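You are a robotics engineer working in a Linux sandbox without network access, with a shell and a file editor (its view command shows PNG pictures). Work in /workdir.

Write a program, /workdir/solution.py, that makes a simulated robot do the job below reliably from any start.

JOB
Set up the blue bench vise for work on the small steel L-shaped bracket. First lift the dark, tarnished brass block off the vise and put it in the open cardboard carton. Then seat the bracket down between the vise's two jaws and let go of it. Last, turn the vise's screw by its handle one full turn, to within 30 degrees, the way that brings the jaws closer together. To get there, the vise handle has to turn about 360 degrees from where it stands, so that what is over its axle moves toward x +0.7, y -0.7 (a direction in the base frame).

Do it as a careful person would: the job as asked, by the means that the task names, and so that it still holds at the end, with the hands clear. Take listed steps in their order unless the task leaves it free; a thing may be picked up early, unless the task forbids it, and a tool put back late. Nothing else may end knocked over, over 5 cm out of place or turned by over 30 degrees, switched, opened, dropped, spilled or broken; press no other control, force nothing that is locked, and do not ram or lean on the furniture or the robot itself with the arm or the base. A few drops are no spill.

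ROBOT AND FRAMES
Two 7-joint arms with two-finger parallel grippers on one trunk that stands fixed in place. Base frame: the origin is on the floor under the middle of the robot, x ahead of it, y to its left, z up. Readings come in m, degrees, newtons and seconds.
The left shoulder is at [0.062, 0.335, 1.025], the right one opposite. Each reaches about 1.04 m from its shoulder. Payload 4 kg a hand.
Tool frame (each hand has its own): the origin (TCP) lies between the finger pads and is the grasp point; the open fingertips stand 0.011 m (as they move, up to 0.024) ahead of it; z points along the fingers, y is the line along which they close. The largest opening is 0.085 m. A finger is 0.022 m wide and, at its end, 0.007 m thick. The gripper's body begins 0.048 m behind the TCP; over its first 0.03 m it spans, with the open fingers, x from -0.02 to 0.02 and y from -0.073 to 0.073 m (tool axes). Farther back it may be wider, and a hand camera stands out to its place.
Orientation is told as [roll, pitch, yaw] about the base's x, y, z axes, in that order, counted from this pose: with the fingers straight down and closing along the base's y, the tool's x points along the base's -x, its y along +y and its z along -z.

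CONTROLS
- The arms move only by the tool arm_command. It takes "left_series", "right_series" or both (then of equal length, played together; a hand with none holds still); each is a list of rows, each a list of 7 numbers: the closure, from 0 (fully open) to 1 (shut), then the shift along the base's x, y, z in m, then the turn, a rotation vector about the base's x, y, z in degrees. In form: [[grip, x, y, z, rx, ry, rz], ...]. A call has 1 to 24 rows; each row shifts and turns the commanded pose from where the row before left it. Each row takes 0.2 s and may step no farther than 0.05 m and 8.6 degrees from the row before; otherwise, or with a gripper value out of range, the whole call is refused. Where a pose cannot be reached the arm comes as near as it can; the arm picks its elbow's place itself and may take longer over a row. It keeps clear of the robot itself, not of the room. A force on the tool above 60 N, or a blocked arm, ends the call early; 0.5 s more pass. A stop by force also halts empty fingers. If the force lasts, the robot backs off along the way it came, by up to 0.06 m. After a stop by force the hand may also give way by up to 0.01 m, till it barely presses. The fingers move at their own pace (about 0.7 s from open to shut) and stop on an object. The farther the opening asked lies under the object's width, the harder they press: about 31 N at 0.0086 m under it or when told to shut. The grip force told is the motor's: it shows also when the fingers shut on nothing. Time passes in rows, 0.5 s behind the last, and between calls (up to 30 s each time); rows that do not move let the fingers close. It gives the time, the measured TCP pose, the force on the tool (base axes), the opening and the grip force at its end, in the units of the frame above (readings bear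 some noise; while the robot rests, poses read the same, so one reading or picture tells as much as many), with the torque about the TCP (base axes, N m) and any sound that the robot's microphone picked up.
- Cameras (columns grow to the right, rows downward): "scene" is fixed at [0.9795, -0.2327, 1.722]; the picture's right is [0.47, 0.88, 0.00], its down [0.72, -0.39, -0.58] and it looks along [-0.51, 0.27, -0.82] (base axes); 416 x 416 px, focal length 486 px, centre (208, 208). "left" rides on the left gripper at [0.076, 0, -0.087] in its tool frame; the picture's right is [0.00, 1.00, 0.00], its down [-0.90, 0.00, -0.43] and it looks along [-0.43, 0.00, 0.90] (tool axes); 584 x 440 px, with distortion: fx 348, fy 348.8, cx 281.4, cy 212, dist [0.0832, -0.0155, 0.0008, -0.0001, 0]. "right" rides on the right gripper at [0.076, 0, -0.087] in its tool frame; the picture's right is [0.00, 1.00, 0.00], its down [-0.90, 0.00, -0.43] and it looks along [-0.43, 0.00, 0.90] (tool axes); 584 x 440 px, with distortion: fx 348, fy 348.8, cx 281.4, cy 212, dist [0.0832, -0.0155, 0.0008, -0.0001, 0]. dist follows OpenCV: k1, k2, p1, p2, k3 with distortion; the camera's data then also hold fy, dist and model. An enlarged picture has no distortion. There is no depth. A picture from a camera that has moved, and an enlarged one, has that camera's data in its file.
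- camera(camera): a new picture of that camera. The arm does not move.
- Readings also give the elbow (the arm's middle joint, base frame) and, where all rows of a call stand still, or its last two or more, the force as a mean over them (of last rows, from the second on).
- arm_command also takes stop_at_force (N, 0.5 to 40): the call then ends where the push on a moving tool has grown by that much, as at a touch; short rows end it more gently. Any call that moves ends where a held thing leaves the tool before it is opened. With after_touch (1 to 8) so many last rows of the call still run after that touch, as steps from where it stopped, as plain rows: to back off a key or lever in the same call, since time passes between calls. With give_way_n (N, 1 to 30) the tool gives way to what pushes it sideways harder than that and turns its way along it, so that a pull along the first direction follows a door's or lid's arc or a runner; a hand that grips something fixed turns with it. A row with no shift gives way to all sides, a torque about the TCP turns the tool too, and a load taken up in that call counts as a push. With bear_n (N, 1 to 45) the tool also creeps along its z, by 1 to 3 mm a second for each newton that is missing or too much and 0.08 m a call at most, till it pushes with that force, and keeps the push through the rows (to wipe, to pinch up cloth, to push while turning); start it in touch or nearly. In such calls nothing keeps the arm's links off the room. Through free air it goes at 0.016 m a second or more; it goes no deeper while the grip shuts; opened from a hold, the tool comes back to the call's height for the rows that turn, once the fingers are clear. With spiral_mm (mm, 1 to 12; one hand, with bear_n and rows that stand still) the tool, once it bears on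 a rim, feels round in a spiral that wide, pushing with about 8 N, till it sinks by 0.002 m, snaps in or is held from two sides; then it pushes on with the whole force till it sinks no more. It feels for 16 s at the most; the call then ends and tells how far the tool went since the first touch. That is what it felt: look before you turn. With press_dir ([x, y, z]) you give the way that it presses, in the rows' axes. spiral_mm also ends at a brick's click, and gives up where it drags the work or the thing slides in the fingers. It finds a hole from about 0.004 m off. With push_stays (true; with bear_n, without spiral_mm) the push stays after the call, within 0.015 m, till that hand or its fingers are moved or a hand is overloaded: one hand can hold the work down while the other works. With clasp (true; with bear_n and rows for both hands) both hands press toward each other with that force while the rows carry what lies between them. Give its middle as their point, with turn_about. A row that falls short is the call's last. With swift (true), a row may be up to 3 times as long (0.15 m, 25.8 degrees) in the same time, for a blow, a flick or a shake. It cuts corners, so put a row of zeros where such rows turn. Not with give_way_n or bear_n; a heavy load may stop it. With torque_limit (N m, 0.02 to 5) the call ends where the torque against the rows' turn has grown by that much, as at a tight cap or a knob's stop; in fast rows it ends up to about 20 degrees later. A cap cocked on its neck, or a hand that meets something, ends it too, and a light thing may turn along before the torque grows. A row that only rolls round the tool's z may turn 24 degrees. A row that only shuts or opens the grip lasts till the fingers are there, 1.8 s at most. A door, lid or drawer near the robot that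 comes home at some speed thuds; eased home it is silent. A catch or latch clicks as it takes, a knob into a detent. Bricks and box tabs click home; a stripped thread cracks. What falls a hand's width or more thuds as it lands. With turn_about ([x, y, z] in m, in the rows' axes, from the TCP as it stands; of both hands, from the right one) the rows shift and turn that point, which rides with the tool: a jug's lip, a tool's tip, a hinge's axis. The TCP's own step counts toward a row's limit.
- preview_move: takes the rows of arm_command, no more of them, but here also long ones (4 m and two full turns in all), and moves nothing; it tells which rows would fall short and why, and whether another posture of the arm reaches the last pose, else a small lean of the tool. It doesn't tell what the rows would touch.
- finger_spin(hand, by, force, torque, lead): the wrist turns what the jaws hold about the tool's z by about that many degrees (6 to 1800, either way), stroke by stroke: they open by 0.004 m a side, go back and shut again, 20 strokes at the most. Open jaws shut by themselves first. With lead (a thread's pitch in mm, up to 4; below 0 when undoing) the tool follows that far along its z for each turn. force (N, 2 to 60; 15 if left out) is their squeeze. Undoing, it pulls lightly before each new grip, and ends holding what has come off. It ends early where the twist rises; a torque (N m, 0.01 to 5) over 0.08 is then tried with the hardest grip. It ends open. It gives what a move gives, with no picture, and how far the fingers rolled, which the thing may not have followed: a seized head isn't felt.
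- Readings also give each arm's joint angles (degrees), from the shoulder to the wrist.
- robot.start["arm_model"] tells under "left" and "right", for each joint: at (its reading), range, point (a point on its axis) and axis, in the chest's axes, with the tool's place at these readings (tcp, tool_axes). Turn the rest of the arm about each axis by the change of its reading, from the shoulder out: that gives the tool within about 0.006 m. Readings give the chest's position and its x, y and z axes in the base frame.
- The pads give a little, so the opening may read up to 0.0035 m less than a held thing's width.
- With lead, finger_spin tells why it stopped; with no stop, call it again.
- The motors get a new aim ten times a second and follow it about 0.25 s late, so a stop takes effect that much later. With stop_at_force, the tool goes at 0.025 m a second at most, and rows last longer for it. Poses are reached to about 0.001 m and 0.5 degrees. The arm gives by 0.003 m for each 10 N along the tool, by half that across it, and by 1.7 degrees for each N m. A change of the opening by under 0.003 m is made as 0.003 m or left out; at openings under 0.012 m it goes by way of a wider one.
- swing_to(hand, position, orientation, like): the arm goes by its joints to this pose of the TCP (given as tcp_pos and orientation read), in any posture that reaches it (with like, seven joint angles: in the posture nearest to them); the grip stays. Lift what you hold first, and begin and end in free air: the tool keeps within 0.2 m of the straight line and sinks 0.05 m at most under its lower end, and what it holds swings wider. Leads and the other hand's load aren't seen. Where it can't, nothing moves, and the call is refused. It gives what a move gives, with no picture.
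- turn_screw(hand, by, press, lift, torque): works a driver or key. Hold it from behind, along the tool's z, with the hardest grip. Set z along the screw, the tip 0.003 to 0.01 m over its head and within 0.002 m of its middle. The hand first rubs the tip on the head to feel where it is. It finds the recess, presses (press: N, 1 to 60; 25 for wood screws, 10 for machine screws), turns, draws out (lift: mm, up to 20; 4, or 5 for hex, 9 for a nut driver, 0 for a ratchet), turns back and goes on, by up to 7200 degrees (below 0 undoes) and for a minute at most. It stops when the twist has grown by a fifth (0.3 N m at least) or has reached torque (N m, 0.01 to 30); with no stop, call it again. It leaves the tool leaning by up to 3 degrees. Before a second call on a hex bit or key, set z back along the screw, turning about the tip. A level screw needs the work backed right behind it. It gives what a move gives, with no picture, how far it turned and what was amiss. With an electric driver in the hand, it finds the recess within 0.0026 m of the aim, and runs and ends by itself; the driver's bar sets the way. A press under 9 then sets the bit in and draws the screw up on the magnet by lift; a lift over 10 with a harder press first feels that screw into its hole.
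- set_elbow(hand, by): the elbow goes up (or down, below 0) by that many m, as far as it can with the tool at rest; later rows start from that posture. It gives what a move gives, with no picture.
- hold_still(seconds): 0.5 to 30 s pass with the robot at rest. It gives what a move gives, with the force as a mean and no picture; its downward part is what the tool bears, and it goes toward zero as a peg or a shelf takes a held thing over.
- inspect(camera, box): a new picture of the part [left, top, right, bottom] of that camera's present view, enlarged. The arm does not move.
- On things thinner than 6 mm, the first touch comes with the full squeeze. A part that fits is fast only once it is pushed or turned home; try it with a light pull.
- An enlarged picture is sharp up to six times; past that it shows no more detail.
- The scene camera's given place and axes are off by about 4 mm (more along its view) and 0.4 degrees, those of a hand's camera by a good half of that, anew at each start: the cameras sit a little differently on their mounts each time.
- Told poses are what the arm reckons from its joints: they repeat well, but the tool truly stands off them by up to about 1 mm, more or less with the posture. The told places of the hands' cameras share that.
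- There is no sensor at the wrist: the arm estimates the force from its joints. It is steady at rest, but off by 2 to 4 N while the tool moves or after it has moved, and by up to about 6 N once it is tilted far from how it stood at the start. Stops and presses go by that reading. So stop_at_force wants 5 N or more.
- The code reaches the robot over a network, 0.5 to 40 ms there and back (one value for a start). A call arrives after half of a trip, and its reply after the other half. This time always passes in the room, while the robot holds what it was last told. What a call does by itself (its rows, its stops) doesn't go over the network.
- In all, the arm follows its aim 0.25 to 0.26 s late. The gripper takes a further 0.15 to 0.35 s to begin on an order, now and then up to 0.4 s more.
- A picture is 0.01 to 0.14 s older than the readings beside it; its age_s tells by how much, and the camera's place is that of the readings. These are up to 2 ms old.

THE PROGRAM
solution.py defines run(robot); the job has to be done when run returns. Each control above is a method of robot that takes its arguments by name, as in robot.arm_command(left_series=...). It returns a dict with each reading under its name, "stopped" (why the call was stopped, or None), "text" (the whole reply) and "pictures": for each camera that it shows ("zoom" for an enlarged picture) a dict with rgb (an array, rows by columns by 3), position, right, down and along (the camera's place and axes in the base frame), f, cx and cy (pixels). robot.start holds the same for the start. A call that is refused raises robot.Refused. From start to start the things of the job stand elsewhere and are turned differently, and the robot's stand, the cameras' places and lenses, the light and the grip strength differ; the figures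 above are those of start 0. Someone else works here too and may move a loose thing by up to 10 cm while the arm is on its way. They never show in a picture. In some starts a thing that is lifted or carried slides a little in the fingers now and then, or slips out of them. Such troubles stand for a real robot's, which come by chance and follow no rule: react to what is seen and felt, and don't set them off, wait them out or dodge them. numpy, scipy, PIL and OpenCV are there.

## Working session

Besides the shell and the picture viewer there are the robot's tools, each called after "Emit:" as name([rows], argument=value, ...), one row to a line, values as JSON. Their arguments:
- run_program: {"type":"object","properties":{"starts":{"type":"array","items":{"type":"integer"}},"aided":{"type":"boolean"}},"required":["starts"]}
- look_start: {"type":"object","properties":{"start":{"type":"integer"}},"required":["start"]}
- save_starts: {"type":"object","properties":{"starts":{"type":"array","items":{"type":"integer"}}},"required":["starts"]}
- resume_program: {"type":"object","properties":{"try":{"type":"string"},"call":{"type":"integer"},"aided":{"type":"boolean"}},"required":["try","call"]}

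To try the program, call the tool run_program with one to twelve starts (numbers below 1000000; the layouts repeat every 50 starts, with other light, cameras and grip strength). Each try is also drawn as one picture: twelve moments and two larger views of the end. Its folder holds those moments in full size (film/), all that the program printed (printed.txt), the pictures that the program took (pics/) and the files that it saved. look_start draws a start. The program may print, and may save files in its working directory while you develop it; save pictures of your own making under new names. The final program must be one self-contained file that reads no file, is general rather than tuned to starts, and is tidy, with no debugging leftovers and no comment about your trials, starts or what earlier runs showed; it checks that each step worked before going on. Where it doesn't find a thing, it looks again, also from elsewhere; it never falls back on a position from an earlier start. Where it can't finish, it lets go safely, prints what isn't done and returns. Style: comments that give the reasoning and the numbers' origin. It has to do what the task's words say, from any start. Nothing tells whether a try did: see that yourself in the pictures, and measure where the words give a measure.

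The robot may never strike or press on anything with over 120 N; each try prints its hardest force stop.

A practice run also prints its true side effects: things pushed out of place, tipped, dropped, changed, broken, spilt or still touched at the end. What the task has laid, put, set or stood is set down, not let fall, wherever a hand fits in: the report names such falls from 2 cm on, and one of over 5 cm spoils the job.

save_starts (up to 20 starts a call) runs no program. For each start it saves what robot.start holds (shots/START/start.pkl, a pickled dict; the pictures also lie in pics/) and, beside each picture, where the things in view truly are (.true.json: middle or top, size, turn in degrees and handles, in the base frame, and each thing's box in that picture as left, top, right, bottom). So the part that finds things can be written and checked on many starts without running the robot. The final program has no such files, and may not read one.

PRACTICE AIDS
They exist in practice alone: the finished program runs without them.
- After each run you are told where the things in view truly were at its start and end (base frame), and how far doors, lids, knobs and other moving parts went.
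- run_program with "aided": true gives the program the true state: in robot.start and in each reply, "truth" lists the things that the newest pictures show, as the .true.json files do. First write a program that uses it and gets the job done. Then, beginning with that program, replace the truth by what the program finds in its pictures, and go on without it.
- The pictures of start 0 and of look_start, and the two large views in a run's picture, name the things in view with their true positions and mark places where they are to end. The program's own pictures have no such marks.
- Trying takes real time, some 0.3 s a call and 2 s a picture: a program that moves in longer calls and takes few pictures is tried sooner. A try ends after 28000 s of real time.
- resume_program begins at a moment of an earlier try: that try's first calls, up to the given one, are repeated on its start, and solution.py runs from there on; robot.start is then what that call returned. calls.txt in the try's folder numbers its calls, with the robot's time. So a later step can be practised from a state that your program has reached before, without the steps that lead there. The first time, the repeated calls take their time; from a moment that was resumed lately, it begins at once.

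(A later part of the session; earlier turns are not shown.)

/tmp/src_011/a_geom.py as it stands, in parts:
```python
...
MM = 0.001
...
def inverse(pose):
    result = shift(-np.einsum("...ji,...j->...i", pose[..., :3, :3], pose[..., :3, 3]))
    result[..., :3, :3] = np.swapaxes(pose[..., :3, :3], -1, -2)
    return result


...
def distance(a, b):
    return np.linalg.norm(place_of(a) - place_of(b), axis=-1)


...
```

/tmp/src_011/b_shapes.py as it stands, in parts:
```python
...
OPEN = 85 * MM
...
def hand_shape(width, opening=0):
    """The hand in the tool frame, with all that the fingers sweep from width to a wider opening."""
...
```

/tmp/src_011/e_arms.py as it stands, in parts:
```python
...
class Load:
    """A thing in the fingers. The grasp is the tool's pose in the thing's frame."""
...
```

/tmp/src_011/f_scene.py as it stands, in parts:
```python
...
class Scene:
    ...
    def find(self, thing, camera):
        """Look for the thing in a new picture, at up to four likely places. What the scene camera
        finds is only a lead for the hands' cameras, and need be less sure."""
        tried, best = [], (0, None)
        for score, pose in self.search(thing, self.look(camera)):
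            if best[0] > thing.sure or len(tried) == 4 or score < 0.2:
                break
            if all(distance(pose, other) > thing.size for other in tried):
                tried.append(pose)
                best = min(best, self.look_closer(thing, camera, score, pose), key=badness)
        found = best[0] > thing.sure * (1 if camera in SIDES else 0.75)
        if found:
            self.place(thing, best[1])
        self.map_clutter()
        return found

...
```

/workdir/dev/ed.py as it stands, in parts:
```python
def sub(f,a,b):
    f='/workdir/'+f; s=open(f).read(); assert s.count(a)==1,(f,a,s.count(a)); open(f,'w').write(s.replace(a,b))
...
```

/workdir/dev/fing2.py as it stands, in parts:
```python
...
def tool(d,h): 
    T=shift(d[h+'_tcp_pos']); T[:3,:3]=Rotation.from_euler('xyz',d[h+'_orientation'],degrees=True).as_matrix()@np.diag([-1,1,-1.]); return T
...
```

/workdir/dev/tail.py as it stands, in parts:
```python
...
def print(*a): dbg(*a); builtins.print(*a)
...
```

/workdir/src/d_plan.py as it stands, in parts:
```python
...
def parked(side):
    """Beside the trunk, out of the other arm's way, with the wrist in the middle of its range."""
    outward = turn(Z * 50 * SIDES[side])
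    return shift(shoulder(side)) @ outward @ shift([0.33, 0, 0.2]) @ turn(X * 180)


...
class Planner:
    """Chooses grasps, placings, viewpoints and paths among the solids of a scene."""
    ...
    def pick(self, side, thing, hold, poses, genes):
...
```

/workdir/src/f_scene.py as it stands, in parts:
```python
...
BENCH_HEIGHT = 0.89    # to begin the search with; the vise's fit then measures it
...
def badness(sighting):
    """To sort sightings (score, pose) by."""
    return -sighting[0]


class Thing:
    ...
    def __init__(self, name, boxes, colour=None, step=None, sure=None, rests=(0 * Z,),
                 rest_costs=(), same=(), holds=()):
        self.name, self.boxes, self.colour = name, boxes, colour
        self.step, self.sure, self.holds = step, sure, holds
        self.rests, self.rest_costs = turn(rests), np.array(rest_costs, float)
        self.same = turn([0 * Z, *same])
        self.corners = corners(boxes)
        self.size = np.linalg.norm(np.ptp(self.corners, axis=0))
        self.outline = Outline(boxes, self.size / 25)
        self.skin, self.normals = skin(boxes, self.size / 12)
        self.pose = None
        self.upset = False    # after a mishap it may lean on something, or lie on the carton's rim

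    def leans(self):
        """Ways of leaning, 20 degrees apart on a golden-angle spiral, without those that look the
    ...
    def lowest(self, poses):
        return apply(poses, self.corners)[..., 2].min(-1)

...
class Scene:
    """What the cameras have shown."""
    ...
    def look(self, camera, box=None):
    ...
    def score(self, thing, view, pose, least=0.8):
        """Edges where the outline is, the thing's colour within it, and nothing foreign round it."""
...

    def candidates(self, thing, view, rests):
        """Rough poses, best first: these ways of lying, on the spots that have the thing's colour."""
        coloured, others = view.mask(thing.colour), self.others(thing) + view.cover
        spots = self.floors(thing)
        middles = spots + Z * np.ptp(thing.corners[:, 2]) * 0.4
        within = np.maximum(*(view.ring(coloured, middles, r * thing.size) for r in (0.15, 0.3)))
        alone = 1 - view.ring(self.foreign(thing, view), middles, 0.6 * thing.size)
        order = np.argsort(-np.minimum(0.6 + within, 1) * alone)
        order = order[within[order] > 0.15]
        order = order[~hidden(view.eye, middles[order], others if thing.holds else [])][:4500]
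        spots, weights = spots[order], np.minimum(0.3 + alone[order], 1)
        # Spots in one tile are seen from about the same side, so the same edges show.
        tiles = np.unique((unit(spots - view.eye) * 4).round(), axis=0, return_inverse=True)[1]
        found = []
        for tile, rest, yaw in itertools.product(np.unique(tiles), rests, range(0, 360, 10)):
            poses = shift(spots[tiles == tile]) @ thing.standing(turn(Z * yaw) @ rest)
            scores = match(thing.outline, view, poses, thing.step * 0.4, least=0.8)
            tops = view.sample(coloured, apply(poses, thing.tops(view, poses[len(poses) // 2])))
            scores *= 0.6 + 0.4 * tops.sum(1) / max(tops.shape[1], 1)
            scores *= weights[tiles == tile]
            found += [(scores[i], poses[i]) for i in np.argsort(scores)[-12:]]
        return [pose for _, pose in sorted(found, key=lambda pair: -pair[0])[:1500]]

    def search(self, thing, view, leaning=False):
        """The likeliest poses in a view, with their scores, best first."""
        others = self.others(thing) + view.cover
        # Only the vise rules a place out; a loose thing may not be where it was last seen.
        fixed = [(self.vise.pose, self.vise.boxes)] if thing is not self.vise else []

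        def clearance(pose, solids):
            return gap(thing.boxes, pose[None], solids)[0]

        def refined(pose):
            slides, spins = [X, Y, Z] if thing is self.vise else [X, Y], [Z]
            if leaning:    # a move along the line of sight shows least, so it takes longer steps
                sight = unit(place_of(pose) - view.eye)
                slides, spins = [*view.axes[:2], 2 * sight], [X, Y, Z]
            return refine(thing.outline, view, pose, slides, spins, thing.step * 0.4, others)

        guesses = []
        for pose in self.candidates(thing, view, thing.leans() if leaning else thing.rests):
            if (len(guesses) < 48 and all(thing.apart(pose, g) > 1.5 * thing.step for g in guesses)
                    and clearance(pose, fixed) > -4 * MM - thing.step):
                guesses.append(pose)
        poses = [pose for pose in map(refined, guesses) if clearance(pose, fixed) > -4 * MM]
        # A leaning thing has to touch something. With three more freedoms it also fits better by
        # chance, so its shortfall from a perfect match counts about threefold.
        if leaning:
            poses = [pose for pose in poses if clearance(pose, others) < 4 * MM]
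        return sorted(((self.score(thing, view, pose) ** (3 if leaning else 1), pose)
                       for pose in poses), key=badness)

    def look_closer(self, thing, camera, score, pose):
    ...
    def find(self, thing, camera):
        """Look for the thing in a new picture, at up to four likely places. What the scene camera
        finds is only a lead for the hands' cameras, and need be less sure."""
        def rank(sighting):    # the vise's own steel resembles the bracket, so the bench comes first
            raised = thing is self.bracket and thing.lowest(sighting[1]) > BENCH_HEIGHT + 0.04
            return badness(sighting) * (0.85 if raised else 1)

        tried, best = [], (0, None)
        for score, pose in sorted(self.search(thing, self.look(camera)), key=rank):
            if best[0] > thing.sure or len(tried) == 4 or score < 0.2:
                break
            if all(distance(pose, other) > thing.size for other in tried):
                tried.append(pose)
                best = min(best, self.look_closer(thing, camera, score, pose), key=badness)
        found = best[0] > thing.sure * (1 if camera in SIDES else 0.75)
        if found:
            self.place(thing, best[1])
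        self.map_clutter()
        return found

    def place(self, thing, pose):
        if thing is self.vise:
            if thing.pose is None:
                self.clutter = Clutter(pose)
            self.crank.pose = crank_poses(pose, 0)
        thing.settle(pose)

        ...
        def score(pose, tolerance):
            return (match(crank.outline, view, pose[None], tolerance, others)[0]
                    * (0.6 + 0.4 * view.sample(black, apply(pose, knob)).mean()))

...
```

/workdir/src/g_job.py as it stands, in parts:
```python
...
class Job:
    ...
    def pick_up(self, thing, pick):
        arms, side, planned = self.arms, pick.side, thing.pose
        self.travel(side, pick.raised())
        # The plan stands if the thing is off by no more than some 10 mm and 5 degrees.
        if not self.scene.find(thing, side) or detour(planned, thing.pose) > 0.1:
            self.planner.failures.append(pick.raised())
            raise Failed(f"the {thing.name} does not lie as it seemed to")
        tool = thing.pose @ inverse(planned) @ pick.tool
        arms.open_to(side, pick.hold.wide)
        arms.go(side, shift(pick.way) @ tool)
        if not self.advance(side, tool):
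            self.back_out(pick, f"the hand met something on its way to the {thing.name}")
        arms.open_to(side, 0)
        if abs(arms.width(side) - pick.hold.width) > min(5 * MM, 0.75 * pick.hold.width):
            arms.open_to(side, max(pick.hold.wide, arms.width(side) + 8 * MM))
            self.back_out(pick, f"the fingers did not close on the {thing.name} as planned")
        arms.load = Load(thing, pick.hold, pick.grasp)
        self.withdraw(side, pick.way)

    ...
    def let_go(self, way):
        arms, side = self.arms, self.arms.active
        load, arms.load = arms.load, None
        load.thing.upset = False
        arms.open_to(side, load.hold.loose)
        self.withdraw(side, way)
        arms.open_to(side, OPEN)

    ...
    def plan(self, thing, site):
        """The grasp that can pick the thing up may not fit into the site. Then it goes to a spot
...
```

```bash
cd /workdir; cat src/d_plan.py src/e_arms.py; cat dev/tail.py; cat dev/build.sh
```

```text
# ---------------------------------------------------------------- planning
# Every choice is scored by a sum of costs. Each is 0 up to a good value and 1 at its limit, and
# soars past that; so a sum under FEASIBLE has no limit broken by more than a hair.

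FEASIBLE = 10
SIDES = {"left": 1, "right": -1}
UPPER_ARM, FOREARM, WRIST_TO_TCP = 0.4208, 0.3143, 0.3095    # from the arm model's joint points
SHOULDER = np.array([0.06, 0.335, 1.025])
STRIDE = 0.025    # of a row in free air: 0.125 m/s
RANDOM = np.random.default_rng(0)


def beyond(value, good, limit):
    share = np.maximum((value - good) / (limit - good), 0)
    return np.minimum(share, 1) ** 2 + 50 * np.maximum(share - 1, 0)


def other_side(side):
    return "left" if side == "right" else "right"


def shoulder(side):
    return SHOULDER * [1, SIDES[side], 1]


def parked(side):
    """Beside the trunk, out of the other arm's way, with the wrist in the middle of its range."""
    outward = turn(Z * 50 * SIDES[side])
    return shift(shoulder(side)) @ outward @ shift([0.33, 0, 0.2]) @ turn(X * 180)


def strain(side, tools):
    """Cost of these tool poses to the arm, with its elbow up. It spans 0.735 m when straight;
    its wrist bends by 117 degrees at most and rolls by 175."""
    fingers, camera_side = tools[..., :3, 2], tools[..., :3, 0]
    to_wrist = place_of(tools) - WRIST_TO_TCP * fingers - shoulder(side)
    span = np.linalg.norm(to_wrist, axis=-1, keepdims=True)
    out = to_wrist / span
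    up = unit(Z - out * out[..., 2:])
    along = np.minimum((UPPER_ARM ** 2 - FOREARM ** 2 + span ** 2) / (2 * span), UPPER_ARM)
    forearm = unit(to_wrist - along * out - np.sqrt(UPPER_ARM ** 2 - along ** 2) * up)
    bend = angle_between(forearm, fingers)
    roll = angle_between(camera_side, unit(np.cross(np.cross(fingers, forearm), fingers)))
    # A wrist that is straight or bent upward flips over on the way.
    droop = (np.cross(forearm, fingers) * np.cross(up, out)).sum(-1)
    return (beyond(span[..., 0], 0.70, 0.73) + beyond(span[..., 0], 0.38, 0.28)
            + beyond(bend, 100, 114) + beyond(roll, 80, 165) + 2 * beyond(droop, 0.35, -0.35)
            + 0.5 * beyond(angle_between(fingers, -Z), 10, 75))


def detour(a, b):
    return 4 * distance(a, b) + np.linalg.norm(rotvec_between(a, b), axis=-1) / 90


def evolve(cost, spread, families=24, brood=60, rounds=40):
    """The genes of least cost. The best of many random draws each found a family, whose children
    scatter the way its best children went, and so follow narrow valleys (as in CMA-ES). Poor
    families die out. A gene whose spread is 0 is a choice, drawn once from 0 to 1."""
    spread = np.array(spread, float)
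    size = len(spread)
    genes = np.where(spread > 0, RANDOM.normal(size=(3000, size)) * spread,
                     RANDOM.random((3000, size)))
    costs = cost(genes)
    founders = np.argsort(costs)[:families]
    best, least = genes[founders], costs[founders]
    middle, scatter = best, np.tile(0.5 * np.eye(size), (families, 1, 1))
    for alive in np.geomspace(families, 2, rounds).round().astype(int):
        keep = np.argsort(least)[:alive]
        best, least, middle, scatter = best[keep], least[keep], middle[keep], scatter[keep]
        steps = RANDOM.normal(size=(alive, brood, size)) @ np.linalg.cholesky(scatter).mT
        genes = middle[:, None] + steps * spread
        costs = cost(genes.reshape(-1, size)).reshape(alive, brood)
        family, order = np.arange(alive), np.argsort(costs)
        better = costs.min(1) < least
        best[better], least[better] = genes[family, order[:, 0]][better], costs.min(1)[better]
        elite = steps[family[:, None], order[:, :brood // 7]]
        middle = middle + elite.mean(1) * spread
        scatter = 0.6 * scatter + 0.4 * elite.mT @ elite / (brood // 7)
    return best[[least.argmin()]]


class Site:
    """A level place on its owner to lay a thing: the thing's middle within room (x, y) of the
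    place's, square to it within about skew degrees, behind walls of some height. Afterwards is a
    pick that has to be possible once the thing lies there."""

    def __init__(self, owner, middle, room, skew, walls, afterwards=None):
        self.owner, self.middle, self.room = owner, np.array(middle), np.array(room)
        self.skew, self.walls, self.afterwards = skew, walls, afterwards

    def frame(self):
        return self.owner.pose @ shift(self.middle)

    def spread(self):
        return [*self.room / 2, 0, self.skew]

    def poses(self, thing, rest, genes):
        """Rest tells which face is down. Genes: x, y, quarter turns, and skew."""
        poses = turn(np.outer(90 * np.floor(4 * genes[:, 2]) + genes[:, 3], Z)) @ thing.rests[rest]
        poses[:, :2, 3] = np.clip(genes[:, :2], -self.room, self.room)
        cost = 0.5 * beyond(np.abs(genes[:, :2]), 0, self.room).sum(1)
        return self.frame() @ thing.standing(poses), cost


class Move:
    """One way into a place and out again: the tool's pose there, and the shift out to free air."""

    def __init__(self, side, hold, grasp, tool, way, cost):
        self.side, self.hold, self.grasp = side, hold, grasp    # the tool in the thing's frame
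        self.tool, self.way, self.cost = tool, way, cost

    def raised(self):
        return shift(self.way) @ self.tool

    def first(self):
        return Move(self.side, self.hold, self.grasp[0], self.tool[0], self.way[0], self.cost[0])


class Planner:
    """Chooses grasps, placings, viewpoints and paths among the solids of a scene."""
    # Genes: which way round, pitch about the closing line, shift across and along the fingers,
    # two angles of misalignment, and the slant of the way out.
    PICK = [0, 35, 8 * MM, 6 * MM, 3, 3, 0.4]
    # Genes after those of the site: which face is down, two angles of tilt, and the slant.
    PLACE = [0, 7, 7, 0.4]

    def __init__(self, scene, arms):
        self.scene, self.arms = scene, arms
        self.failures = []    # tool poses at which something went wrong

    def solids(self, side, without=None):
        idle_hand = parked(other_side(side)), shape((-100, 140, -120, 120, -400, 50))
        vise = self.scene.vise.pose
        return self.scene.solids(without) + [idle_hand] + ([] if vise is None else [(vise, FURNITURE)])

    def change_of_hands(self, side):
        return 0.4 * (self.arms.active == other_side(side))

    def repetition(self, tools):
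        """What went wrong once is better tried in another way, by some 15 degrees or more."""
        return sum(np.exp(-(detour(failure, tools) / 0.17) ** 2) for failure in self.failures)

    def access(self, side, thing, hold, grasp, tool, slant, rise, opening, slack=0.0):
        """The way out is straight up, or slanted toward the fingers' own line."""
        slant = np.clip(slant, 0, 1)[:, None]
        way = unit((1 - slant) * Z - slant * tool[:, :3, 2])
        way *= rise / np.maximum(way[:, 2:], 0.5)
        hand, solids = hand_shape(hold.width, opening), self.solids(side, thing)
        cost = strain(side, tool) + strain(side, shift(way) @ tool) + 0.5 * slant[:, 0]
        cost += self.scene.clutter.cost(apply(tool, corners(hand)))
        cost += self.repetition(tool) + self.repetition(shift(way) @ tool)

        def least_gap(boxes, poses, shares):
            steps = np.vstack([shift(way * share) @ poses for share in shares])
            return gap(boxes, steps, solids).reshape(len(shares), -1).min(0)

        # The thing itself is meant to touch the floor, so its way is checked from just above it.
        least = np.minimum(least_gap(hand, tool, (0, 0.3, 0.65)),
                           least_gap(thing.boxes, tool @ inverse(grasp), (0.12, 0.5)) + slack)
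        return Move(side, hold, grasp, tool, way, cost + 2 * beyond(least, 6 * MM, 1 * MM))

    def reach_for(self, side, thing, hold, grasp, tool, slant):
        # Slack: a thing may well lie against something before it is picked up.
        return self.access(side, thing, hold, grasp, tool, slant, 0.06, hold.wide, slack=5 * MM)

    def pick(self, side, thing, hold, poses, genes):
        closing = np.where(genes[:, :1] > 0.5, hold.axis, -hold.axis)
        fingers = unit(np.cross(closing, np.cross(closing, poses[..., 2, :3] + 1e-4)))
        tip = fingertip(hold.width)
        grasp = shift(np.tile(hold.middle, (len(genes), 1)))
        grasp[:, :3, :3] = np.stack([np.cross(closing, fingers), closing, fingers], 2)
        grasp = grasp @ turn(np.outer(genes[:, 1], Y))
        grasp = grasp @ shift(np.outer(genes[:, 2], X) + np.outer(genes[:, 3] - tip, Z))
        # The closing pads square the thing up, so at the end of its reach the hand may come askew.
        tool = poses @ grasp @ turn(np.outer(genes[:, 4], X) + np.outer(genes[:, 5], Z))
        move = self.reach_for(side, thing, hold, grasp, tool, genes[:, 6])
        move.cost += 4 * beyond(np.hypot(genes[:, 4], genes[:, 5]), 0, 13)

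        x, _, z = apply(inverse(grasp), hold.points).T
        depth = np.minimum(PAD_HALF_WIDTH - np.abs(x), tip - z)
        between = np.clip(0.5 + depth / (6 * MM), 0, 1).mean(0)
        move.cost += 2 * beyond(between / hold.enough, 1, 0.4) + beyond(depth.max(0), 6 * MM, 0)
        move.cost += beyond(np.abs(genes[:, 2]), 0, 30 * MM)    # off its middle, a thing twists
        to_thing = gap(hand_shape(hold.wide), inverse(poses) @ tool, [(np.eye(4), thing.boxes)])
        move.cost += 2 * beyond(to_thing, 5 * MM, 2 * MM)
        # The last look at the thing is from the start of the way in.
        move.cost += 1.5 * hidden(place_of(move.raised() @ HAND_CAMERA),
                                  place_of(tool @ inverse(grasp)), self.scene.others(thing))
        return move

    def place(self, side, thing, hold, grasp, site, genes):
        """A thing set down at a tilt of up to 22 degrees rocks flat: that is half of what would
        tip the block or the bracket over."""
        rest = (genes[:, 4] * len(thing.rest_costs)).astype(int)
        poses, cost = site.poses(thing, rest, genes)
        tilt = np.c_[genes[:, 5:7], np.zeros(len(genes))]
        tilted = thing.standing(turned(poses, tilt), site.frame()[2, 3])
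        rise = max(site.walls + 0.02, 0.06)
        move = self.access(side, thing, hold, grasp, tilted @ grasp, genes[:, 7], rise, hold.loose)
        move.cost += cost + thing.rest_costs[rest] + 2 * beyond(np.linalg.norm(tilt, axis=1), 0, 22)
        move.cost += beyond(tilted[:, 2, 3] - poses[:, 2, 3], 0, 9 * MM)
        # Room to the walls allows for a slide in the fingers.
        room = gap(thing.boxes, shift(Z * 12 * MM) @ poses, self.solids(side, thing), 12 * MM)
        move.cost += 1.5 * beyond(room, 12 * MM, 1.5 * MM)
        move.cost += self.scene.clutter.cost(apply(poses, np.r_[thing.corners, thing.corners / 3]))
        if pick := site.afterwards:
            grasp = np.tile(pick.grasp, (len(genes), 1, 1))
            move.cost += self.reach_for(pick.side, thing, pick.hold, grasp, poses @ grasp,
                                        np.zeros(len(genes))).cost
        return move

    def best_placing(self, site):
        """The best placing of the load as it is held; of like ones, the nearest."""
        side, load = self.arms.active, self.arms.load
        now = self.arms.pose(side)

        def placing(genes):
            grasp = np.tile(load.grasp, (len(genes), 1, 1))
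            return self.place(side, load.thing, load.hold, grasp, site, genes)

        def cost(genes):
            move = placing(genes)
            return move.cost + detour(now, move.raised())

        return placing(evolve(cost, site.spread() + self.PLACE)).first()

    def best_transfer(self, thing, site, source=None, rest=0):
        """The best pick and placing, from where the thing lies, or from anywhere on a source site
        with a given face down."""
        first, second = len(self.PICK), len(self.PICK) + len(site.spread() + self.PLACE)

        def transfer(genes, side, hold):
            poses, cost = source.poses(thing, rest, genes[:, second:]) if source else (thing.pose, 0)
            pick = self.pick(side, thing, hold, poses, genes)
            pick.cost += cost
            return pick, self.place(side, thing, hold, pick.grasp, site, genes[:, first:])

        spread = self.PICK + site.spread() + self.PLACE + (source.spread() if source else [])
        lying = thing.rests[rest] if source else thing.pose
        plans = []
        for side, hold in itertools.product(SIDES, thing.holds):
            if abs(lying[2, :3] @ hold.axis) < 0.75:    # the pads can't close from top and bottom
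                genes = evolve(lambda g: sum(m.cost for m in transfer(g, side, hold)), spread)
                plans.append([move.first() for move in transfer(genes, side, hold)])
        return min(plans, key=lambda plan: plan[0].cost + plan[1].cost + self.change_of_hands(plan[0].side))

    def free_air(self, side, tools):
        """Cost of passing near things: 25 mm cover what a moving arm cuts off its corners."""
        hand, load = self.arms.shape(side), self.arms.load
        room = gap(hand, tools, self.solids(side, load and load.thing), enough=25 * MM)
        return (2 * beyond(room, 25 * MM, 4 * MM)
                + self.scene.clutter.cost(apply(tools, corners(hand)) - Z * 15 * MM))

    def over_floor(self, tools):
        """A load stays over the bench, where it could be picked up again if it fell."""
        if not self.arms.load:
            return 0
        return 2 * beyond((inverse(self.scene.vise.pose) @ tools)[:, 1, 3], 0, -0.1)

    def best_view(self, thing, points, away, direction):
        """The hand and tool pose whose camera shows these points of a thing best, from about that
        far away and in about that direction."""
        target, load = points.mean(0), self.arms.load
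        # The target sits above the picture's middle, clear of the fingers and their load.
        offset = np.array([-0.35 if load else -0.1, 0, -1])

        def viewing(genes):
            cameras = shift(target) @ turn(np.c_[genes[:, :2], np.zeros(len(genes))])
            cameras = cameras @ turn(np.outer(genes[:, 2], Z)) @ turn(X * 180)
            return cameras @ shift(np.outer(away + genes[:, 3], offset))

        def cost(genes, side):
            cameras = viewing(genes)
            tools = cameras @ inverse(HAND_CAMERA)
            unseen = hidden(np.repeat(place_of(cameras), len(points), 0),
                            np.tile(points, (len(genes), 1)), self.scene.others(thing))
            return (2 * strain(side, tools) + self.free_air(side, tools) + self.over_floor(tools)
                    + 2 * beyond(angle_between(target - place_of(cameras), direction), 0, 60)
                    + beyond(np.abs(genes[:, 3]), 0, away / 2) + self.repetition(tools)
                    + 0.1 * detour(self.arms.pose(side), tools) + self.change_of_hands(side)
                    + 5 * unseen.reshape(len(genes), -1).mean(1))

        found = [(side, evolve(lambda g: cost(g, side), [25, 25, 90, away / 5], 6, 40, 15))
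< truncated lines 286-292 >
..., and roll either way round."""
        top = max(start[2, 3], goal[2, 3])
        ways = []
        for wind, lift, level, draw in itertools.product(
                (0, -1, 1), (0, 0.02, 0.05, 0.1, 0.18), (False, True), (0, 0.06, 0.15)):
            a, b = (shift(Z * (lift + level * (top - end[2, 3]))
                          + draw * unit((shoulder(side) - place_of(end)) * [1, 1, 0])) @ end
                    for end in (start, goal))
            # The pause at each corner lets the arm, which lags by a row, get there.
            poses = np.vstack([line(start, a, STRIDE), a[None], line(a, b, STRIDE, wind), b[None],
                               line(b, goal, STRIDE)])
            near = self.free_air(side, poses)
            cost = near + strain(side, poses) + self.over_floor(poses)
            ways.append((cost.max() + 2 * cost.mean() + 0.05 * len(poses), near.max(), poses))
        return [way[1:] for way in sorted(ways, key=lambda way: way[0])]

    def best_cranking(self, side, angles):
        """The tool pose that holds the knob, relative to the knob's place. The tool keeps its
        orientation while the knob turns between the pads, and leans to stay clear of the bar."""
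        hand = hand_shape(KNOB_WIDTH, KNOB_CLEAR)
        vise = self.scene.vise.pose
        swept = (vise @ shift(AXLE), shape((-60, 60, -5, 5, -60, 60)))
        solids = self.solids(side, self.scene.crank) + [swept]
        leans = grid(np.arange(-40, 41, 5), np.arange(-25, 26, 5))    # sideways, and to the front
        # The pads' middle lies 5 mm ahead of the TCP.
        holds = (turn(np.outer(leans[:, 0], Y)) @ turn(np.outer(230 + leans[:, 1], X))
                 @ turn(-90 * Z) @ shift(-5 * MM * Z))
        costs = [strain(side, tools) + 2 * beyond(gap(hand, tools, solids), 6 * MM, 2 * MM)
                 + self.scene.clutter.cost(apply(tools, corners(hand)))
                 for tools in knob_places(vise, angles)[:, None] @ holds]
        cost = np.max(costs, 0) + beyond(np.abs(leans), 0, np.array([45, 30])).sum(1)
        return cost.min() + self.change_of_hands(side), side, holds[cost.argmin()]


# ---------------------------------------------------------------- the robot

DOWN = np.diag([-1, 1, -1])    # the tool's axes at the orientation (0, 0, 0)
PARKED_JOINTS = np.array([-50, 4, 0, 70, 0, 106, 0])    # of either arm, with the elbow straight up


class Failed(Exception):
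    """A step did not work; whoever catches this looks again and has another go."""


class Lost(Failed):
    """The thing is no longer between the fingers."""


class Load:
    """A thing in the fingers. The grasp is the tool's pose in the thing's frame."""

    def __init__(self, thing, hold, grasp):
        self.thing, self.hold, self.grasp = thing, hold, grasp


class Arms:
    """The robot's controls in terms of poses. One hand works at a time."""

    def __init__(self, robot):
        self.robot, self.readings = robot, robot.start
        self.closure = dict.fromkeys(SIDES, 0.0)
        self.active = None    # the hand that is away from its parking place
        self.load = None      # what that hand holds
        self.mount_error = {side: mount_error(View(robot.start["pictures"][side]), self.pose(side))
                            for side in SIDES}

    def pose(self, side):
        pose = shift(self.readings[side + "_tcp_pos"])
        angles = Rotation.from_euler("xyz", self.readings[side + "_orientation"], degrees=True)
        pose[:3, :3] = angles.as_matrix() @ DOWN
        return pose

    def width(self, side):
        return float(np.clip(self.readings[side + "_gripper_width"], 0, OPEN))

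    def shape(self, side):
        """The hand with its load, in the tool frame."""
        hand = hand_shape(self.width(side))
        if not self.load:
            return hand
        points = apply(inverse(self.load.grasp), self.load.thing.corners)
        return np.vstack([hand, np.r_[np.c_[points.min(0), points.max(0)].ravel(), 0]])

    def rows(self, side, poses):
        poses = np.vstack([self.pose(side)[None], poses])
        return np.c_[np.full(len(poses) - 1, self.closure[side]), np.diff(place_of(poses), axis=0),
                     rotvec_between(poses[:-1], poses[1:])].tolist()

    def reaches(self, side, poses):
        # A preview takes 24 rows at most, but long ones.
        picked = np.unique(np.linspace(0, len(poses) - 1, 24).round().astype(int))
        reply = self.robot.preview_move(**{side + "_series": self.rows(side, poses[picked])})
        return "fall short" not in reply["text"]

    def follow(self, side, poses, **guard):
        """Move through the poses. Tells whether something stopped the hand."""
        rows = self.rows(side, poses)
        for i in range(0, len(rows), 24):
            self.readings = self.robot.arm_command(**{side + "_series": rows[i:i + 24]}, **guard)
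            self.check_load(side)
            if self.readings["stopped"]:
                return True
        return False

    def check_load(self, side):
        """The thinnest hold is 2 mm; empty fingers read 0."""
        if not self.load:
            return
        thing = self.load.thing
        thing.pose = self.pose(side) @ inverse(self.load.grasp)
        if "left the" in (self.readings["stopped"] or "") or self.width(side) < 0.6 * MM:
            self.load = None
            raise Lost(f"the {thing.name} slipped out of the fingers")

    def go(self, side, goal, step=STRIDE, **guard):
        return self.follow(side, line(self.pose(side), goal, step), **guard)

    def wound(self, side):
        """The arm has a joint to spare, and moves near the shoulder wind its first three up: the
        first toward its end at 175 degrees, the second over backward. The elbow then sinks."""
        first, second, third = self.readings[side + "_joint angles"][:3]
        return abs(first) > 140 or second < -10 or abs(third) > 85

    def unwind(self, side):
        """Swing to the parking place, in the middle of the joints' ranges. If that is refused,
        the arm goes on as it stands."""
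        off = np.abs(self.readings[side + "_joint angles"] - PARKED_JOINTS).max()
        if off > 25 or distance(self.pose(side), parked(side)) > 0.02:
            angles = Rotation.from_matrix(parked(side)[:3, :3] @ DOWN).as_euler("xyz", degrees=True)
            with contextlib.suppress(self.robot.Refused):
                self.readings = self.robot.swing_to(
                    hand=side, position=place_of(parked(side)).tolist(),
                    orientation=angles.tolist(), like=PARKED_JOINTS.tolist())
            self.check_load(side)

    def open_to(self, side, width):
        closure = 1 - width / OPEN
        if closure != self.closure[side]:
            self.closure[side] = closure
            self.follow(side, self.pose(side)[None])

    def view(self, camera, box=None):
        if box is None:
            reply = self.robot.camera(camera=camera)
        else:
            reply = self.robot.inspect(camera=camera, box=box)
        picture, = reply["pictures"].values()
        if camera not in SIDES:
            return View(picture)
        tool = self.pose(camera)
        cover = [(tool, hand_shape(self.width(camera))[:FINGER_BOXES])]
        if self.load:
            cover.append((self.load.thing.pose, self.load.thing.boxes))
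        return View(picture, tool[:3, :3] @ self.mount_error[camera], cover)


# ================================================================ DEBUG TAIL (practice only)
import pickle, time, traceback, builtins
np.set_printoptions(suppress=True, linewidth=200, precision=1)
LOG, DBG, JOB, MATCHES, SCORES = [], [], [], [], []
def dbg(*a): DBG.append(' '.join(map(str, a)))
def print(*a): dbg(*a); builtins.print(*a)
NAMES = {'tarnished brass manifold': 'block', 'empty pump carton': 'carton', 'corner brace': 'bracket', 'vise jaws': 'vise', 'vise handle': 'crank'}
def true_pose(name, t):
    if name == 'vise': return shift([*t['top'][:2], 0.89]) @ turn(Z * t['yaw'])
    if name == 'carton': return shift([*t['centre'][:2], 0.89]) @ turn(Z * t['yaw'])
    if name == 'block': return shift(t['centre']) @ turn(Z * (t['yaw'] - 90))
    if name == 'bracket': return shift([*t['centre'][:2], t['foot_top_z'][0] + 0.0125]) @ turn(Z * (t['yaw'] + 180))
class Spy:
    def __init__(s, robot): s.r = robot; s.start = robot.start; s.Refused = robot.Refused; s.truth = {}; s.n = 0; s.shown = set(); s.elbow = 9; s.force = 0; s.note(robot.start)
    def note(s, reply):
        t = reply.get('truth')
        if t and 'pictures' in reply and reply['pictures']: s.shown = set()
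        for x in (t['things'] if isinstance(t, dict) else t or []):
            if x['name'] in NAMES: s.truth[NAMES[x['name']]] = x; s.shown.add(NAMES[x['name']])
    def __getattr__(s, name):
        def call(**kw):
            r = getattr(s.r, name)(**kw); s.n += 1
            if name != 'preview_move': s.note(r)
            if name == 'arm_command':
                h = 'left' if 'left_series' in kw else 'right'; rows = kw[h + '_series']
                extra = [k for k in r if 'reach' in k or 'sound' in k or 'heard' in k or 'micro' in k]
                s.elbow = min(s.elbow, r[h + '_elbow'][2]); s.force = max(s.force, np.linalg.norm(r[h + '_wrist_force']))
                dbg(f"   #{s.n} {h[0]} n{len(rows)} g{rows[0][0]:.2f} {'S%d' % kw['stop_at_force'] if 'stop_at_force' in kw else ''} t{r['time']} p{np.array(r[h+'_tcp_pos'])/MM} w{r[h+'_gripper_width']/MM:.1f} F{np.array(r[h+'_wrist_force'])} q{np.round(r[h+'_joint angles']).astype(int)} e{r[h+'_elbow'][2]:.2f}", (r['stopped'] or '')[:90], [(k, r[k]) for k in extra] or '')
            if name == 'swing_to': dbg(f'   #{s.n} swing', r['time'], np.round(r[kw['hand'] + '_joint angles']), r[kw['hand'] + '_tcp_pos'], r['stopped'])
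            if name == 'preview_move' and 'fall short' in r['text']: dbg('   preview:', [str(v)[-170:] for k, v in r.items() if 'fall short' in k])
            return r
        return call
def wrap(cls, name, after):
    f = getattr(cls, name)
    def g(self, *a, **k):
        t0 = time.process_time(); r = f(self, *a, **k); o = after(self, r, time.process_time() - t0, *a, **k)
        return r if o is None else o[0]
    setattr(cls, name, g)
real_match = match
def match(*a, **k):
    r = real_match(*a, **k); MATCHES.append(r.max()); del MATCHES[:-10]; return r
def err(sc, th, pose):
    t = sc.arms.robot.truth.get(th.name)
    if t is None or th.name == 'crank': return f'at {place_of(pose) / MM} up {pose[2, :3]}'
    P = true_pose(th.name, t) @ th.same; k = np.argmin(np.linalg.norm(rotvec_between(P, pose), axis=1))
    return f"err {(place_of(pose) - place_of(P[k])) / MM} {rotvec_between(P[k], pose)} tilt{t.get('tilt')} up {pose[2, :3]}"
def after_look(sc, v, dt, camera, box=None):
    spy, load = sc.arms.robot, sc.arms.load
    LOG.append(dict(n=spy.n, camera=camera, box=box, eye=v.eye, axes=v.axes, fingers=v.cover, wood=sc.wood.get(camera, WOOD), truth=dict(spy.truth), shown=set(spy.shown), asked=[], found={},
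                    held=load and load.thing.name, grasp=load and load.grasp, poses={t.name: t.pose for t in (sc.vise, sc.crank, sc.carton, sc.block, sc.bracket)}))
    v.entry = LOG[-1]
def after_search(sc, r, dt, th, v, *a, **k):
    v.entry['asked'].append(th.name); v.entry['found'][th.name] = r[:3]
    dbg(f"  search {th.name} in #{v.entry['n']} {v.entry['camera']}{' zoom' if v.entry['box'] else ''}{' LEAN' if k.get('leaning') else ''} {dt:.1f}s", *([f'{r[0][0]:.2f}', err(sc, th, r[0][1])] if r else ['nothing']))
def off_truth(sc, th):
    P = true_pose(th.name, sc.arms.robot.truth[th.name]) @ th.same
    return distance(P[0], th.pose), np.linalg.norm(rotvec_between(P, th.pose), axis=1).min()
def after_find(sc, r, dt, th, camera):
    spy = sc.arms.robot
    if not spy.truth:
        if not r: dbg('  not found', th.name, camera)
        return
    shown = th.name in sc.view.entry['shown']
    level = th.name in spy.truth and (spy.truth[th.name].get('tilt') or 0) < 3
    d, a = off_truth(sc, th) if r and th.name in spy.truth else (0, 0)
    wrong = r and level and (d > (0.04 if camera == 'scene' else 0.007) or (a > 12 and camera != 'scene'))
    if wrong: print(f'  !!WRONG {th.name} {camera} #{spy.n} {d/MM:.0f} mm {a:.0f} deg')
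    if not r: (print if shown else dbg)(f'  {"!!MISSED" if shown else "not found"} {th.name} {camera} #{spy.n}')
def desc(m, V):
    z = (inverse(V) @ m.tool)[:3, 2]
    return f'{m.side[0]} w{m.hold.width/MM:.0f} c{m.cost:.1f} lean{angle_between(z,-Z):.0f}@{np.degrees(np.arctan2(z[1],z[0])):.0f} tilt{np.degrees(np.arccos(min(1,np.abs((m.tool@inverse(m.grasp))[2,:3]).max()))):.0f} deep{(fingertip(m.hold.width) - apply(inverse(m.grasp), m.hold.points)[:, 2].min())/MM:.0f}'
wrap(Scene, 'look', after_look); wrap(Scene, 'search', after_search); wrap(Scene, 'find', after_find)
wrap(Scene, 'score', lambda s, r, dt, *a: SCORES.append(r))
wrap(Scene, 'confirm', lambda s, r, dt, th: dbg(f'  confirm {th.name} {r} {SCORES[-1]:.2f}', err(s, th, th.pose)))
wrap(Planner, 'best_transfer', lambda p, r, dt, *a, **k: dbg(f'  plan {dt:.0f}s', list(k), *[desc(m, p.scene.vise.pose) + ' |' for m in r]))
wrap(Planner, 'best_placing', lambda p, r, dt, *a: dbg(f'  placing {dt:.0f}s', desc(r, p.scene.vise.pose), f'detour {detour(p.arms.pose(r.side), r.raised()):.2f}'))
wrap(Planner, 'best_cranking', lambda p, r, dt, *a: dbg(f'  cranking {r[1]} c{r[0]:.1f} z', r[2][:3, 2] * 10))
wrap(Scene, 'find_crank', lambda s, r, dt, *a: LOG[-1]['asked'].append('crank') or dbg(f'  crank {max(MATCHES):.2f} {dt:.0f}s lean {angle_between(LOG[-1]["axes"][2], -Z):.0f} at', r and round(r, 1), 'true', s.arms.robot.truth.get('crank', {}).get('now')))
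def before_set_down(j, r, dt, side):
    load = j.arms.load
    if load: dbg(f'  in hand', load.thing.name, err(j.scene, load.thing, load.thing.pose))
wrap(Job, 'check_site', before_set_down)
wrap(Job, 'advance', lambda j, r, dt, side, goal, *a: dbg(f'  advance short {distance(j.arms.pose(side), goal)/MM:.1f}'))
wrap(Job, 'pick_up', lambda j, r, dt, *a: dbg(f'  picked w{j.arms.width(j.arms.active)/MM:.1f}'))
wrap(Job, '__init__', lambda j, r, dt, *a: JOB.append(j))
real_run = run
def run(robot):
    spy = Spy(robot); t0 = time.time()
    try: real_run(spy)
    except Exception: print(traceback.format_exc())
    pickle.dump(LOG, open('log.pkl', 'wb')); cv2.imwrite('clutter_map.png', (JOB[0].scene.clutter.heights.T[::-1] * 1000).astype(np.uint8))
    print(f'END real {time.time() - t0:.0f}s cpu {time.process_time():.0f}s calls {spy.n} pictures {len(LOG)} robot {JOB[0].arms.readings["time"]}s elbow {spy.elbow:.2f} force {spy.force:.0f}')
    open('debug.txt', 'w').write('\n'.join(DBG) + '\n')
#!/bin/bash
# build.sh [final]
cd /workdir
if [ "$1" = final ]; then cat src/*.py > solution.py; else cat src/*.py dev/tail.py > solution.py; fi
python -c "exec(open('/workdir/solution.py').read())" && wc -l solution.py
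```

```bash
cd /workdir; cat > /tmp/e1.py <<'EOF'
exec(open('dev/ed.py').read())
f='src/f_scene.py'
sub(f,'''        self.upset = False    # after a mishap it may lean on something, or lie on the carton's rim
''','''        self.upset = False    # after a mishap it may lean on something, or lie on the carton's rim
        self.laid = None      # the pose in which the hand has left it
''')
sub(f,'''    def candidates(self, thing, view, rests):''','''    def credit(self, thing, pose):
        """The vise's own steel can resemble the bracket, with scores of up to 0.8. So a sighting up
        there counts less, unless the hand has left the bracket in that very place."""
        raised = thing is self.bracket and thing.lowest(pose) > self.vise.pose[2, 3] + 0.04
        expected = thing.laid is not None and distance(pose, thing.laid) < 15 * MM
        return 0.85 if raised and not expected else 1

    def candidates(self, thing, view, rests):''')
sub(f,'''        return sorted(((self.score(thing, view, pose) ** (3 if leaning else 1), pose)
                       for pose in poses), key=badness)
''','''        power = 3 if leaning else 1
        return sorted(((self.score(thing, view, pose) ** power * self.credit(thing, pose), pose)
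                       for pose in poses), key=badness)
''')
sub(f,'''        def rank(sighting):    # the vise's own steel resembles the bracket, so the bench comes first
            raised = thing is self.bracket and thing.lowest(sighting[1]) > BENCH_HEIGHT + 0.04
            return badness(sighting) * (0.85 if raised else 1)

''','')
sub(f,'''sorted(self.search(thing, self.look(camera)), key=rank):''','''self.search(thing, self.look(camera)):''')
f='src/g_job.py'
sub(f,'''        arms.load = Load(thing, pick.hold, pick.grasp)
''','''        arms.load, thing.laid = Load(thing, pick.hold, pick.grasp), None
''')
sub(f,'''        load.thing.upset = False
''','''        load.thing.upset, load.thing.laid = False, load.thing.pose
''')
EOF
python /tmp/e1.py && dev/build.sh; sed -n 280,296p src/d_plan.py; ls runs
```

```text
1674 solution.py
                    + 2 * beyond(angle_between(target - place_of(cameras), direction), 0, 60)
                    + beyond(np.abs(genes[:, 3]), 0, away / 2) + self.repetition(tools)
                    + 0.1 * detour(self.arms.pose(side), tools) + self.change_of_hands(side)
                    + 5 * unseen.reshape(len(genes), -1).mean(1))

        found = [(side, evolve(lambda g: cost(g, side), [25, 25, 90, away / 5], 6, 40, 15))
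                 for side in ([self.arms.active] if load else SIDES)]
        side, genes = min(found, key=lambda pair: cost(pair[1], pair[0])[0])
        return side, viewing(genes)[0] @ inverse(HAND_CAMERA)

    def paths(self, side, start, goal):
        """Ways from start to goal, best first, each with its cost of passing near things. They
        run straight, or higher, or drawn in toward the shoulder, and roll either way round."""
        top = max(start[2, 3], goal[2, 3])
        ways = []
        for wind, lift, level, draw in itertools.product(
                (0, -1, 1), (0, 0.02, 0.05, 0.1, 0.18), (False, True), (0, 0.06, 0.15)):
003_start0
004_start14
005_start14
006_start14
007_start0
008_start1
008_start14
008_start16
008_start22
008_start30
008_start4
009_start1
009_start14
009_start16
009_start22
010_start14
010_start16
010_start3
010_start33
011_start15
011_start2
011_start21
011_start23
011_start24
011_start32
011_start53
011_start8
012_start22
012_start24
012_start30
012_start4
012_start5
012_start6
012_start7
012_start74
```

```bash
cd /workdir; export OMP_NUM_THREADS=1; cat > dev/t_smoke.py <<'EOF'
import sys, pickle, time, glob
src=''.join(open(f).read() for f in sorted(glob.glob('/workdir/src/*.py')))
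exec(src)
np.set_printoptions(suppress=True, precision=2)
run_,no=sys.argv[1].split('/')
L=pickle.load(open(f'runs/{run_}/log.pkl','rb'))
e=[x for x in L if x['n']<=int(no)][-1]
class A:
    active=None; load=None
    def pose(s,side): return parked(side)
    def shape(s,side): return hand_shape(OPEN)
j=Job.__new__(Job); j.arms=A(); j.scene=Scene(j.arms); j.planner=Planner(j.scene,j.arms)
for t in (j.scene.vise,j.scene.crank,j.scene.carton,j.scene.block,j.scene.bracket): t.pose=e['poses'][t.name]
print(j.scene.bracket.pose)
t0=time.time()
p,q,site=j.plan(j.scene.bracket,j.scene.in_vise)
V=inverse(j.scene.vise.pose)
print(time.time()-t0, p.side,p.cost,q.cost, site is j.scene.in_vise, (V@q.tool@inverse(q.grasp)))
EOF
grep -n "plan \|slipped" runs/012_start24/debug.txt | head -20; grep -n "search bracket" runs/012_start24/debug.txt | head -20
```

```text
22:  plan 4s [] r w28 c1.2 lean43@88 tilt1 deep30 | r w28 c3.5 lean31@62 tilt13 deep30 |
23:  plan 5s ['source'] l w28 c1.1 lean27@45 tilt0 deep25 | l w28 c1.2 lean24@62 tilt3 deep25 |
24:  plan 5s [] l w70 c1.1 lean49@2 tilt1 deep14 | l w70 c6.5 lean37@84 tilt13 deep14 |
54:  plan 5s [] l w14 c32.8 lean46@26 tilt4 deep-0 | l w14 c6.1 lean61@52 tilt16 deep-0 |
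55:  plan 5s ['source'] r w2 c3.2 lean44@61 tilt2 deep8 | r w2 c2.5 lean37@71 tilt13 deep8 |
56:  plan 6s [] l w14 c0.7 lean52@26 tilt0 deep13 | l w14 c3.3 lean42@-16 tilt11 deep13 |
72:Trying again: the bracket slipped out of the fingers.
77:  plan 5s [] l w14 c2.3 lean54@17 tilt2 deep4 | l w14 c9.3 lean70@9 tilt20 deep4 |
78:  plan 6s ['source'] r w2 c3.1 lean43@66 tilt2 deep8 | r w2 c2.9 lean38@66 tilt14 deep8 |
79:  plan 7s [] l w14 c0.5 lean46@17 tilt1 deep11 | l w14 c9.1 lean45@99 tilt6 deep11 |
129:  plan 5s [] r w2 c2.6 lean54@87 tilt30 deep8 | r w2 c2.8 lean35@80 tilt11 deep8 |
130:  plan 6s ['source'] r w2 c3.7 lean42@67 tilt3 deep8 | r w2 c2.8 lean36@81 tilt6 deep8 |
131:  plan 6s [] r w2 c0.7 lean53@87 tilt30 deep13 | r w2 c3.7 lean30@106 tilt7 deep13 |
184:  plan 5s [] r w2 c2.3 lean44@89 tilt0 deep8 | r w2 c2.8 lean37@84 tilt7 deep8 |
185:  plan 6s ['source'] r w2 c4.0 lean37@53 tilt5 deep7 | r w2 c2.5 lean36@70 tilt9 deep7 |
186:  plan 7s [] l w14 c0.5 lean51@0 tilt0 deep12 | l w14 c9.2 lean49@99 tilt6 deep12 |
201:  plan 6s [] r w2 c26.0 lean53@91 tilt1 deep6 | r w2 c7.0 lean36@85 tilt17 deep6 |
202:  plan 7s ['source'] r w2 c3.0 lean43@63 tilt1 deep8 | r w2 c2.7 lean37@75 tilt11 deep8 |
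203:  plan 9s [] r w2 c7.8 lean57@11 tilt6 deep20 | r w2 c15.0 lean74@123 tilt21 deep20 |
214:  plan 8s [] l w14 c8.4 lean61@1 tilt10 deep7 | l w14 c10.9 lean76@-11 tilt14 deep7 |
15:  search bracket in #19 right 2.6s 0.67 err [ 2.2 -1.7 -1.1] [ 0.   0.  -2.4] tilt0 up [0. 0. 1.]
16:  search bracket in #20 right zoom 1.4s 0.97 err [ 2.  -1.7 -1.1] [ 0.   0.  -0.2] tilt0 up [0. 0. 1.]
52:  search bracket in #49 right 3.7s 0.83 err [ 1.8 -0.6 -1.1] [ 0.   0.  -1.1] tilt0 up [0. 0. 1.]
53:  search bracket in #50 right zoom 1.2s 0.95 err [ 1.6 -0.8 -1.1] [ 0.   0.  -0.4] tilt0 up [0. 0. 1.]
62:  search bracket in #58 left 2.3s 0.85 err [-0.3  2.  -1.1] [0.  0.  0.3] tilt0 up [0. 0. 1.]
63:  search bracket in #59 left zoom 1.2s 0.97 err [-0.3  2.4 -1.1] [ 0.   0.  -0.2] tilt0 up [0. 0. 1.]
75:  search bracket in #69 left 2.6s 0.70 err [-1.   2.  -1.1] [44.  78.5  1.2] tilt90 up [0. 0. 1.]
76:  search bracket in #70 left zoom 1.1s 0.94 err [-0.9  1.9 -1.1] [44.3 78.3  0.8] tilt90 up [0. 0. 1.]
81:  search bracket in #73 left 2.3s 0.73 err [-0.5  1.8 -1.1] [45.5 77.6 -0.6] tilt90 up [0. 0. 1.]
82:  search bracket in #74 left zoom 1.3s 0.94 err [-0.4  2.  -1.1] [44.9 78.   0.1] tilt90 up [0. 0. 1.]
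101:  search bracket in #89 left 1.3s 0.26 err [  86.7 -408.3  891.9] [130.8 -44.  -27.4] tilt0 up [ 0.  -0.7 -0.7]
102:  search bracket in #90 left zoom 1.1s 0.29 err [  87.3 -409.3  891.9] [129.  -50.9 -30. ] tilt0 up [ 0.  -0.7 -0.7]
105:  search bracket in #93 left 1.7s 0.24 err [  18.5 -520.2  883.4] [-40.1  81.7  25.3] tilt0 up [1. 0. 0.]
106:  search bracket in #94 left zoom 1.3s 0.56 err [ -14.8 -499.2  888.9] [-84.1 -33.6  18.5] tilt0 up [0. 0. 1.]
111:  search bracket in #99 scene 5.9s 0.55 err [ -96.2 -280.2  958.9] [ 0.  0. 47.] tilt0 up [0. 0. 1.]
112:  search bracket in #100 scene zoom 5.8s 0.48 err [ -63.8 -304.2  958.9] [ 0.   0.  43.8] tilt0 up [0. 0. 1.]
113:  search bracket in #101 scene zoom 2.4s 0.55 err [  -4.9 -544.9  954.4] [-42.9  80.5  28.2] tilt0 up [1. 0. 0.]
114:  search bracket in #102 scene zoom 4.2s 0.47 err [ -44.4 -333.5  958.9] [ 0.  0. 47.] tilt0 up [0. 0. 1.]
115:  search bracket in #103 scene zoom 1.5s 0.54 err [  77.7 -510.3  998.9] [ 0.   0.  41.6] tilt0 up [0. 0. 1.]
119:  search bracket in #107 right 1.8s 0.42 err [  57.4 -501.1  954.4] [-42.4  80.7  27.8] tilt0 up [1. 0. 0.]
```

```bash
cd /workdir; export OMP_NUM_THREADS=1; python dev/t_smoke.py 012_start24/50 & python dev/t_smoke.py 012_start24/73; wait
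```

```text
[[ 0.33 -0.94  0.    0.98]
 [ 0.94  0.33  0.    0.14]
 [ 0.    0.    1.    0.9 ]
 [ 0.    0.    0.    1.  ]]
44.08041763305664 left 5.880030766618649 92.09292160387977 False [[ 0.43 -0.89 -0.16 -0.22]
 [ 0.48  0.38 -0.79  0.16]
 [ 0.77  0.26  0.59  0.02]
 [ 0.    0.    0.    1.  ]]
[[-0.48  0.87  0.    0.96]
 [-0.87 -0.48  0.    0.14]
 [ 0.    0.    1.    0.9 ]
 [ 0.    0.    0.    1.  ]]
44.825390100479126 left 0.47981565257237546 2.212710935528249 False [[-0.37  0.93 -0.06 -0.13]
 [-0.93 -0.37  0.01  0.13]
 [-0.01  0.06  1.    0.01]
 [ 0.    0.    0.    1.  ]]
```

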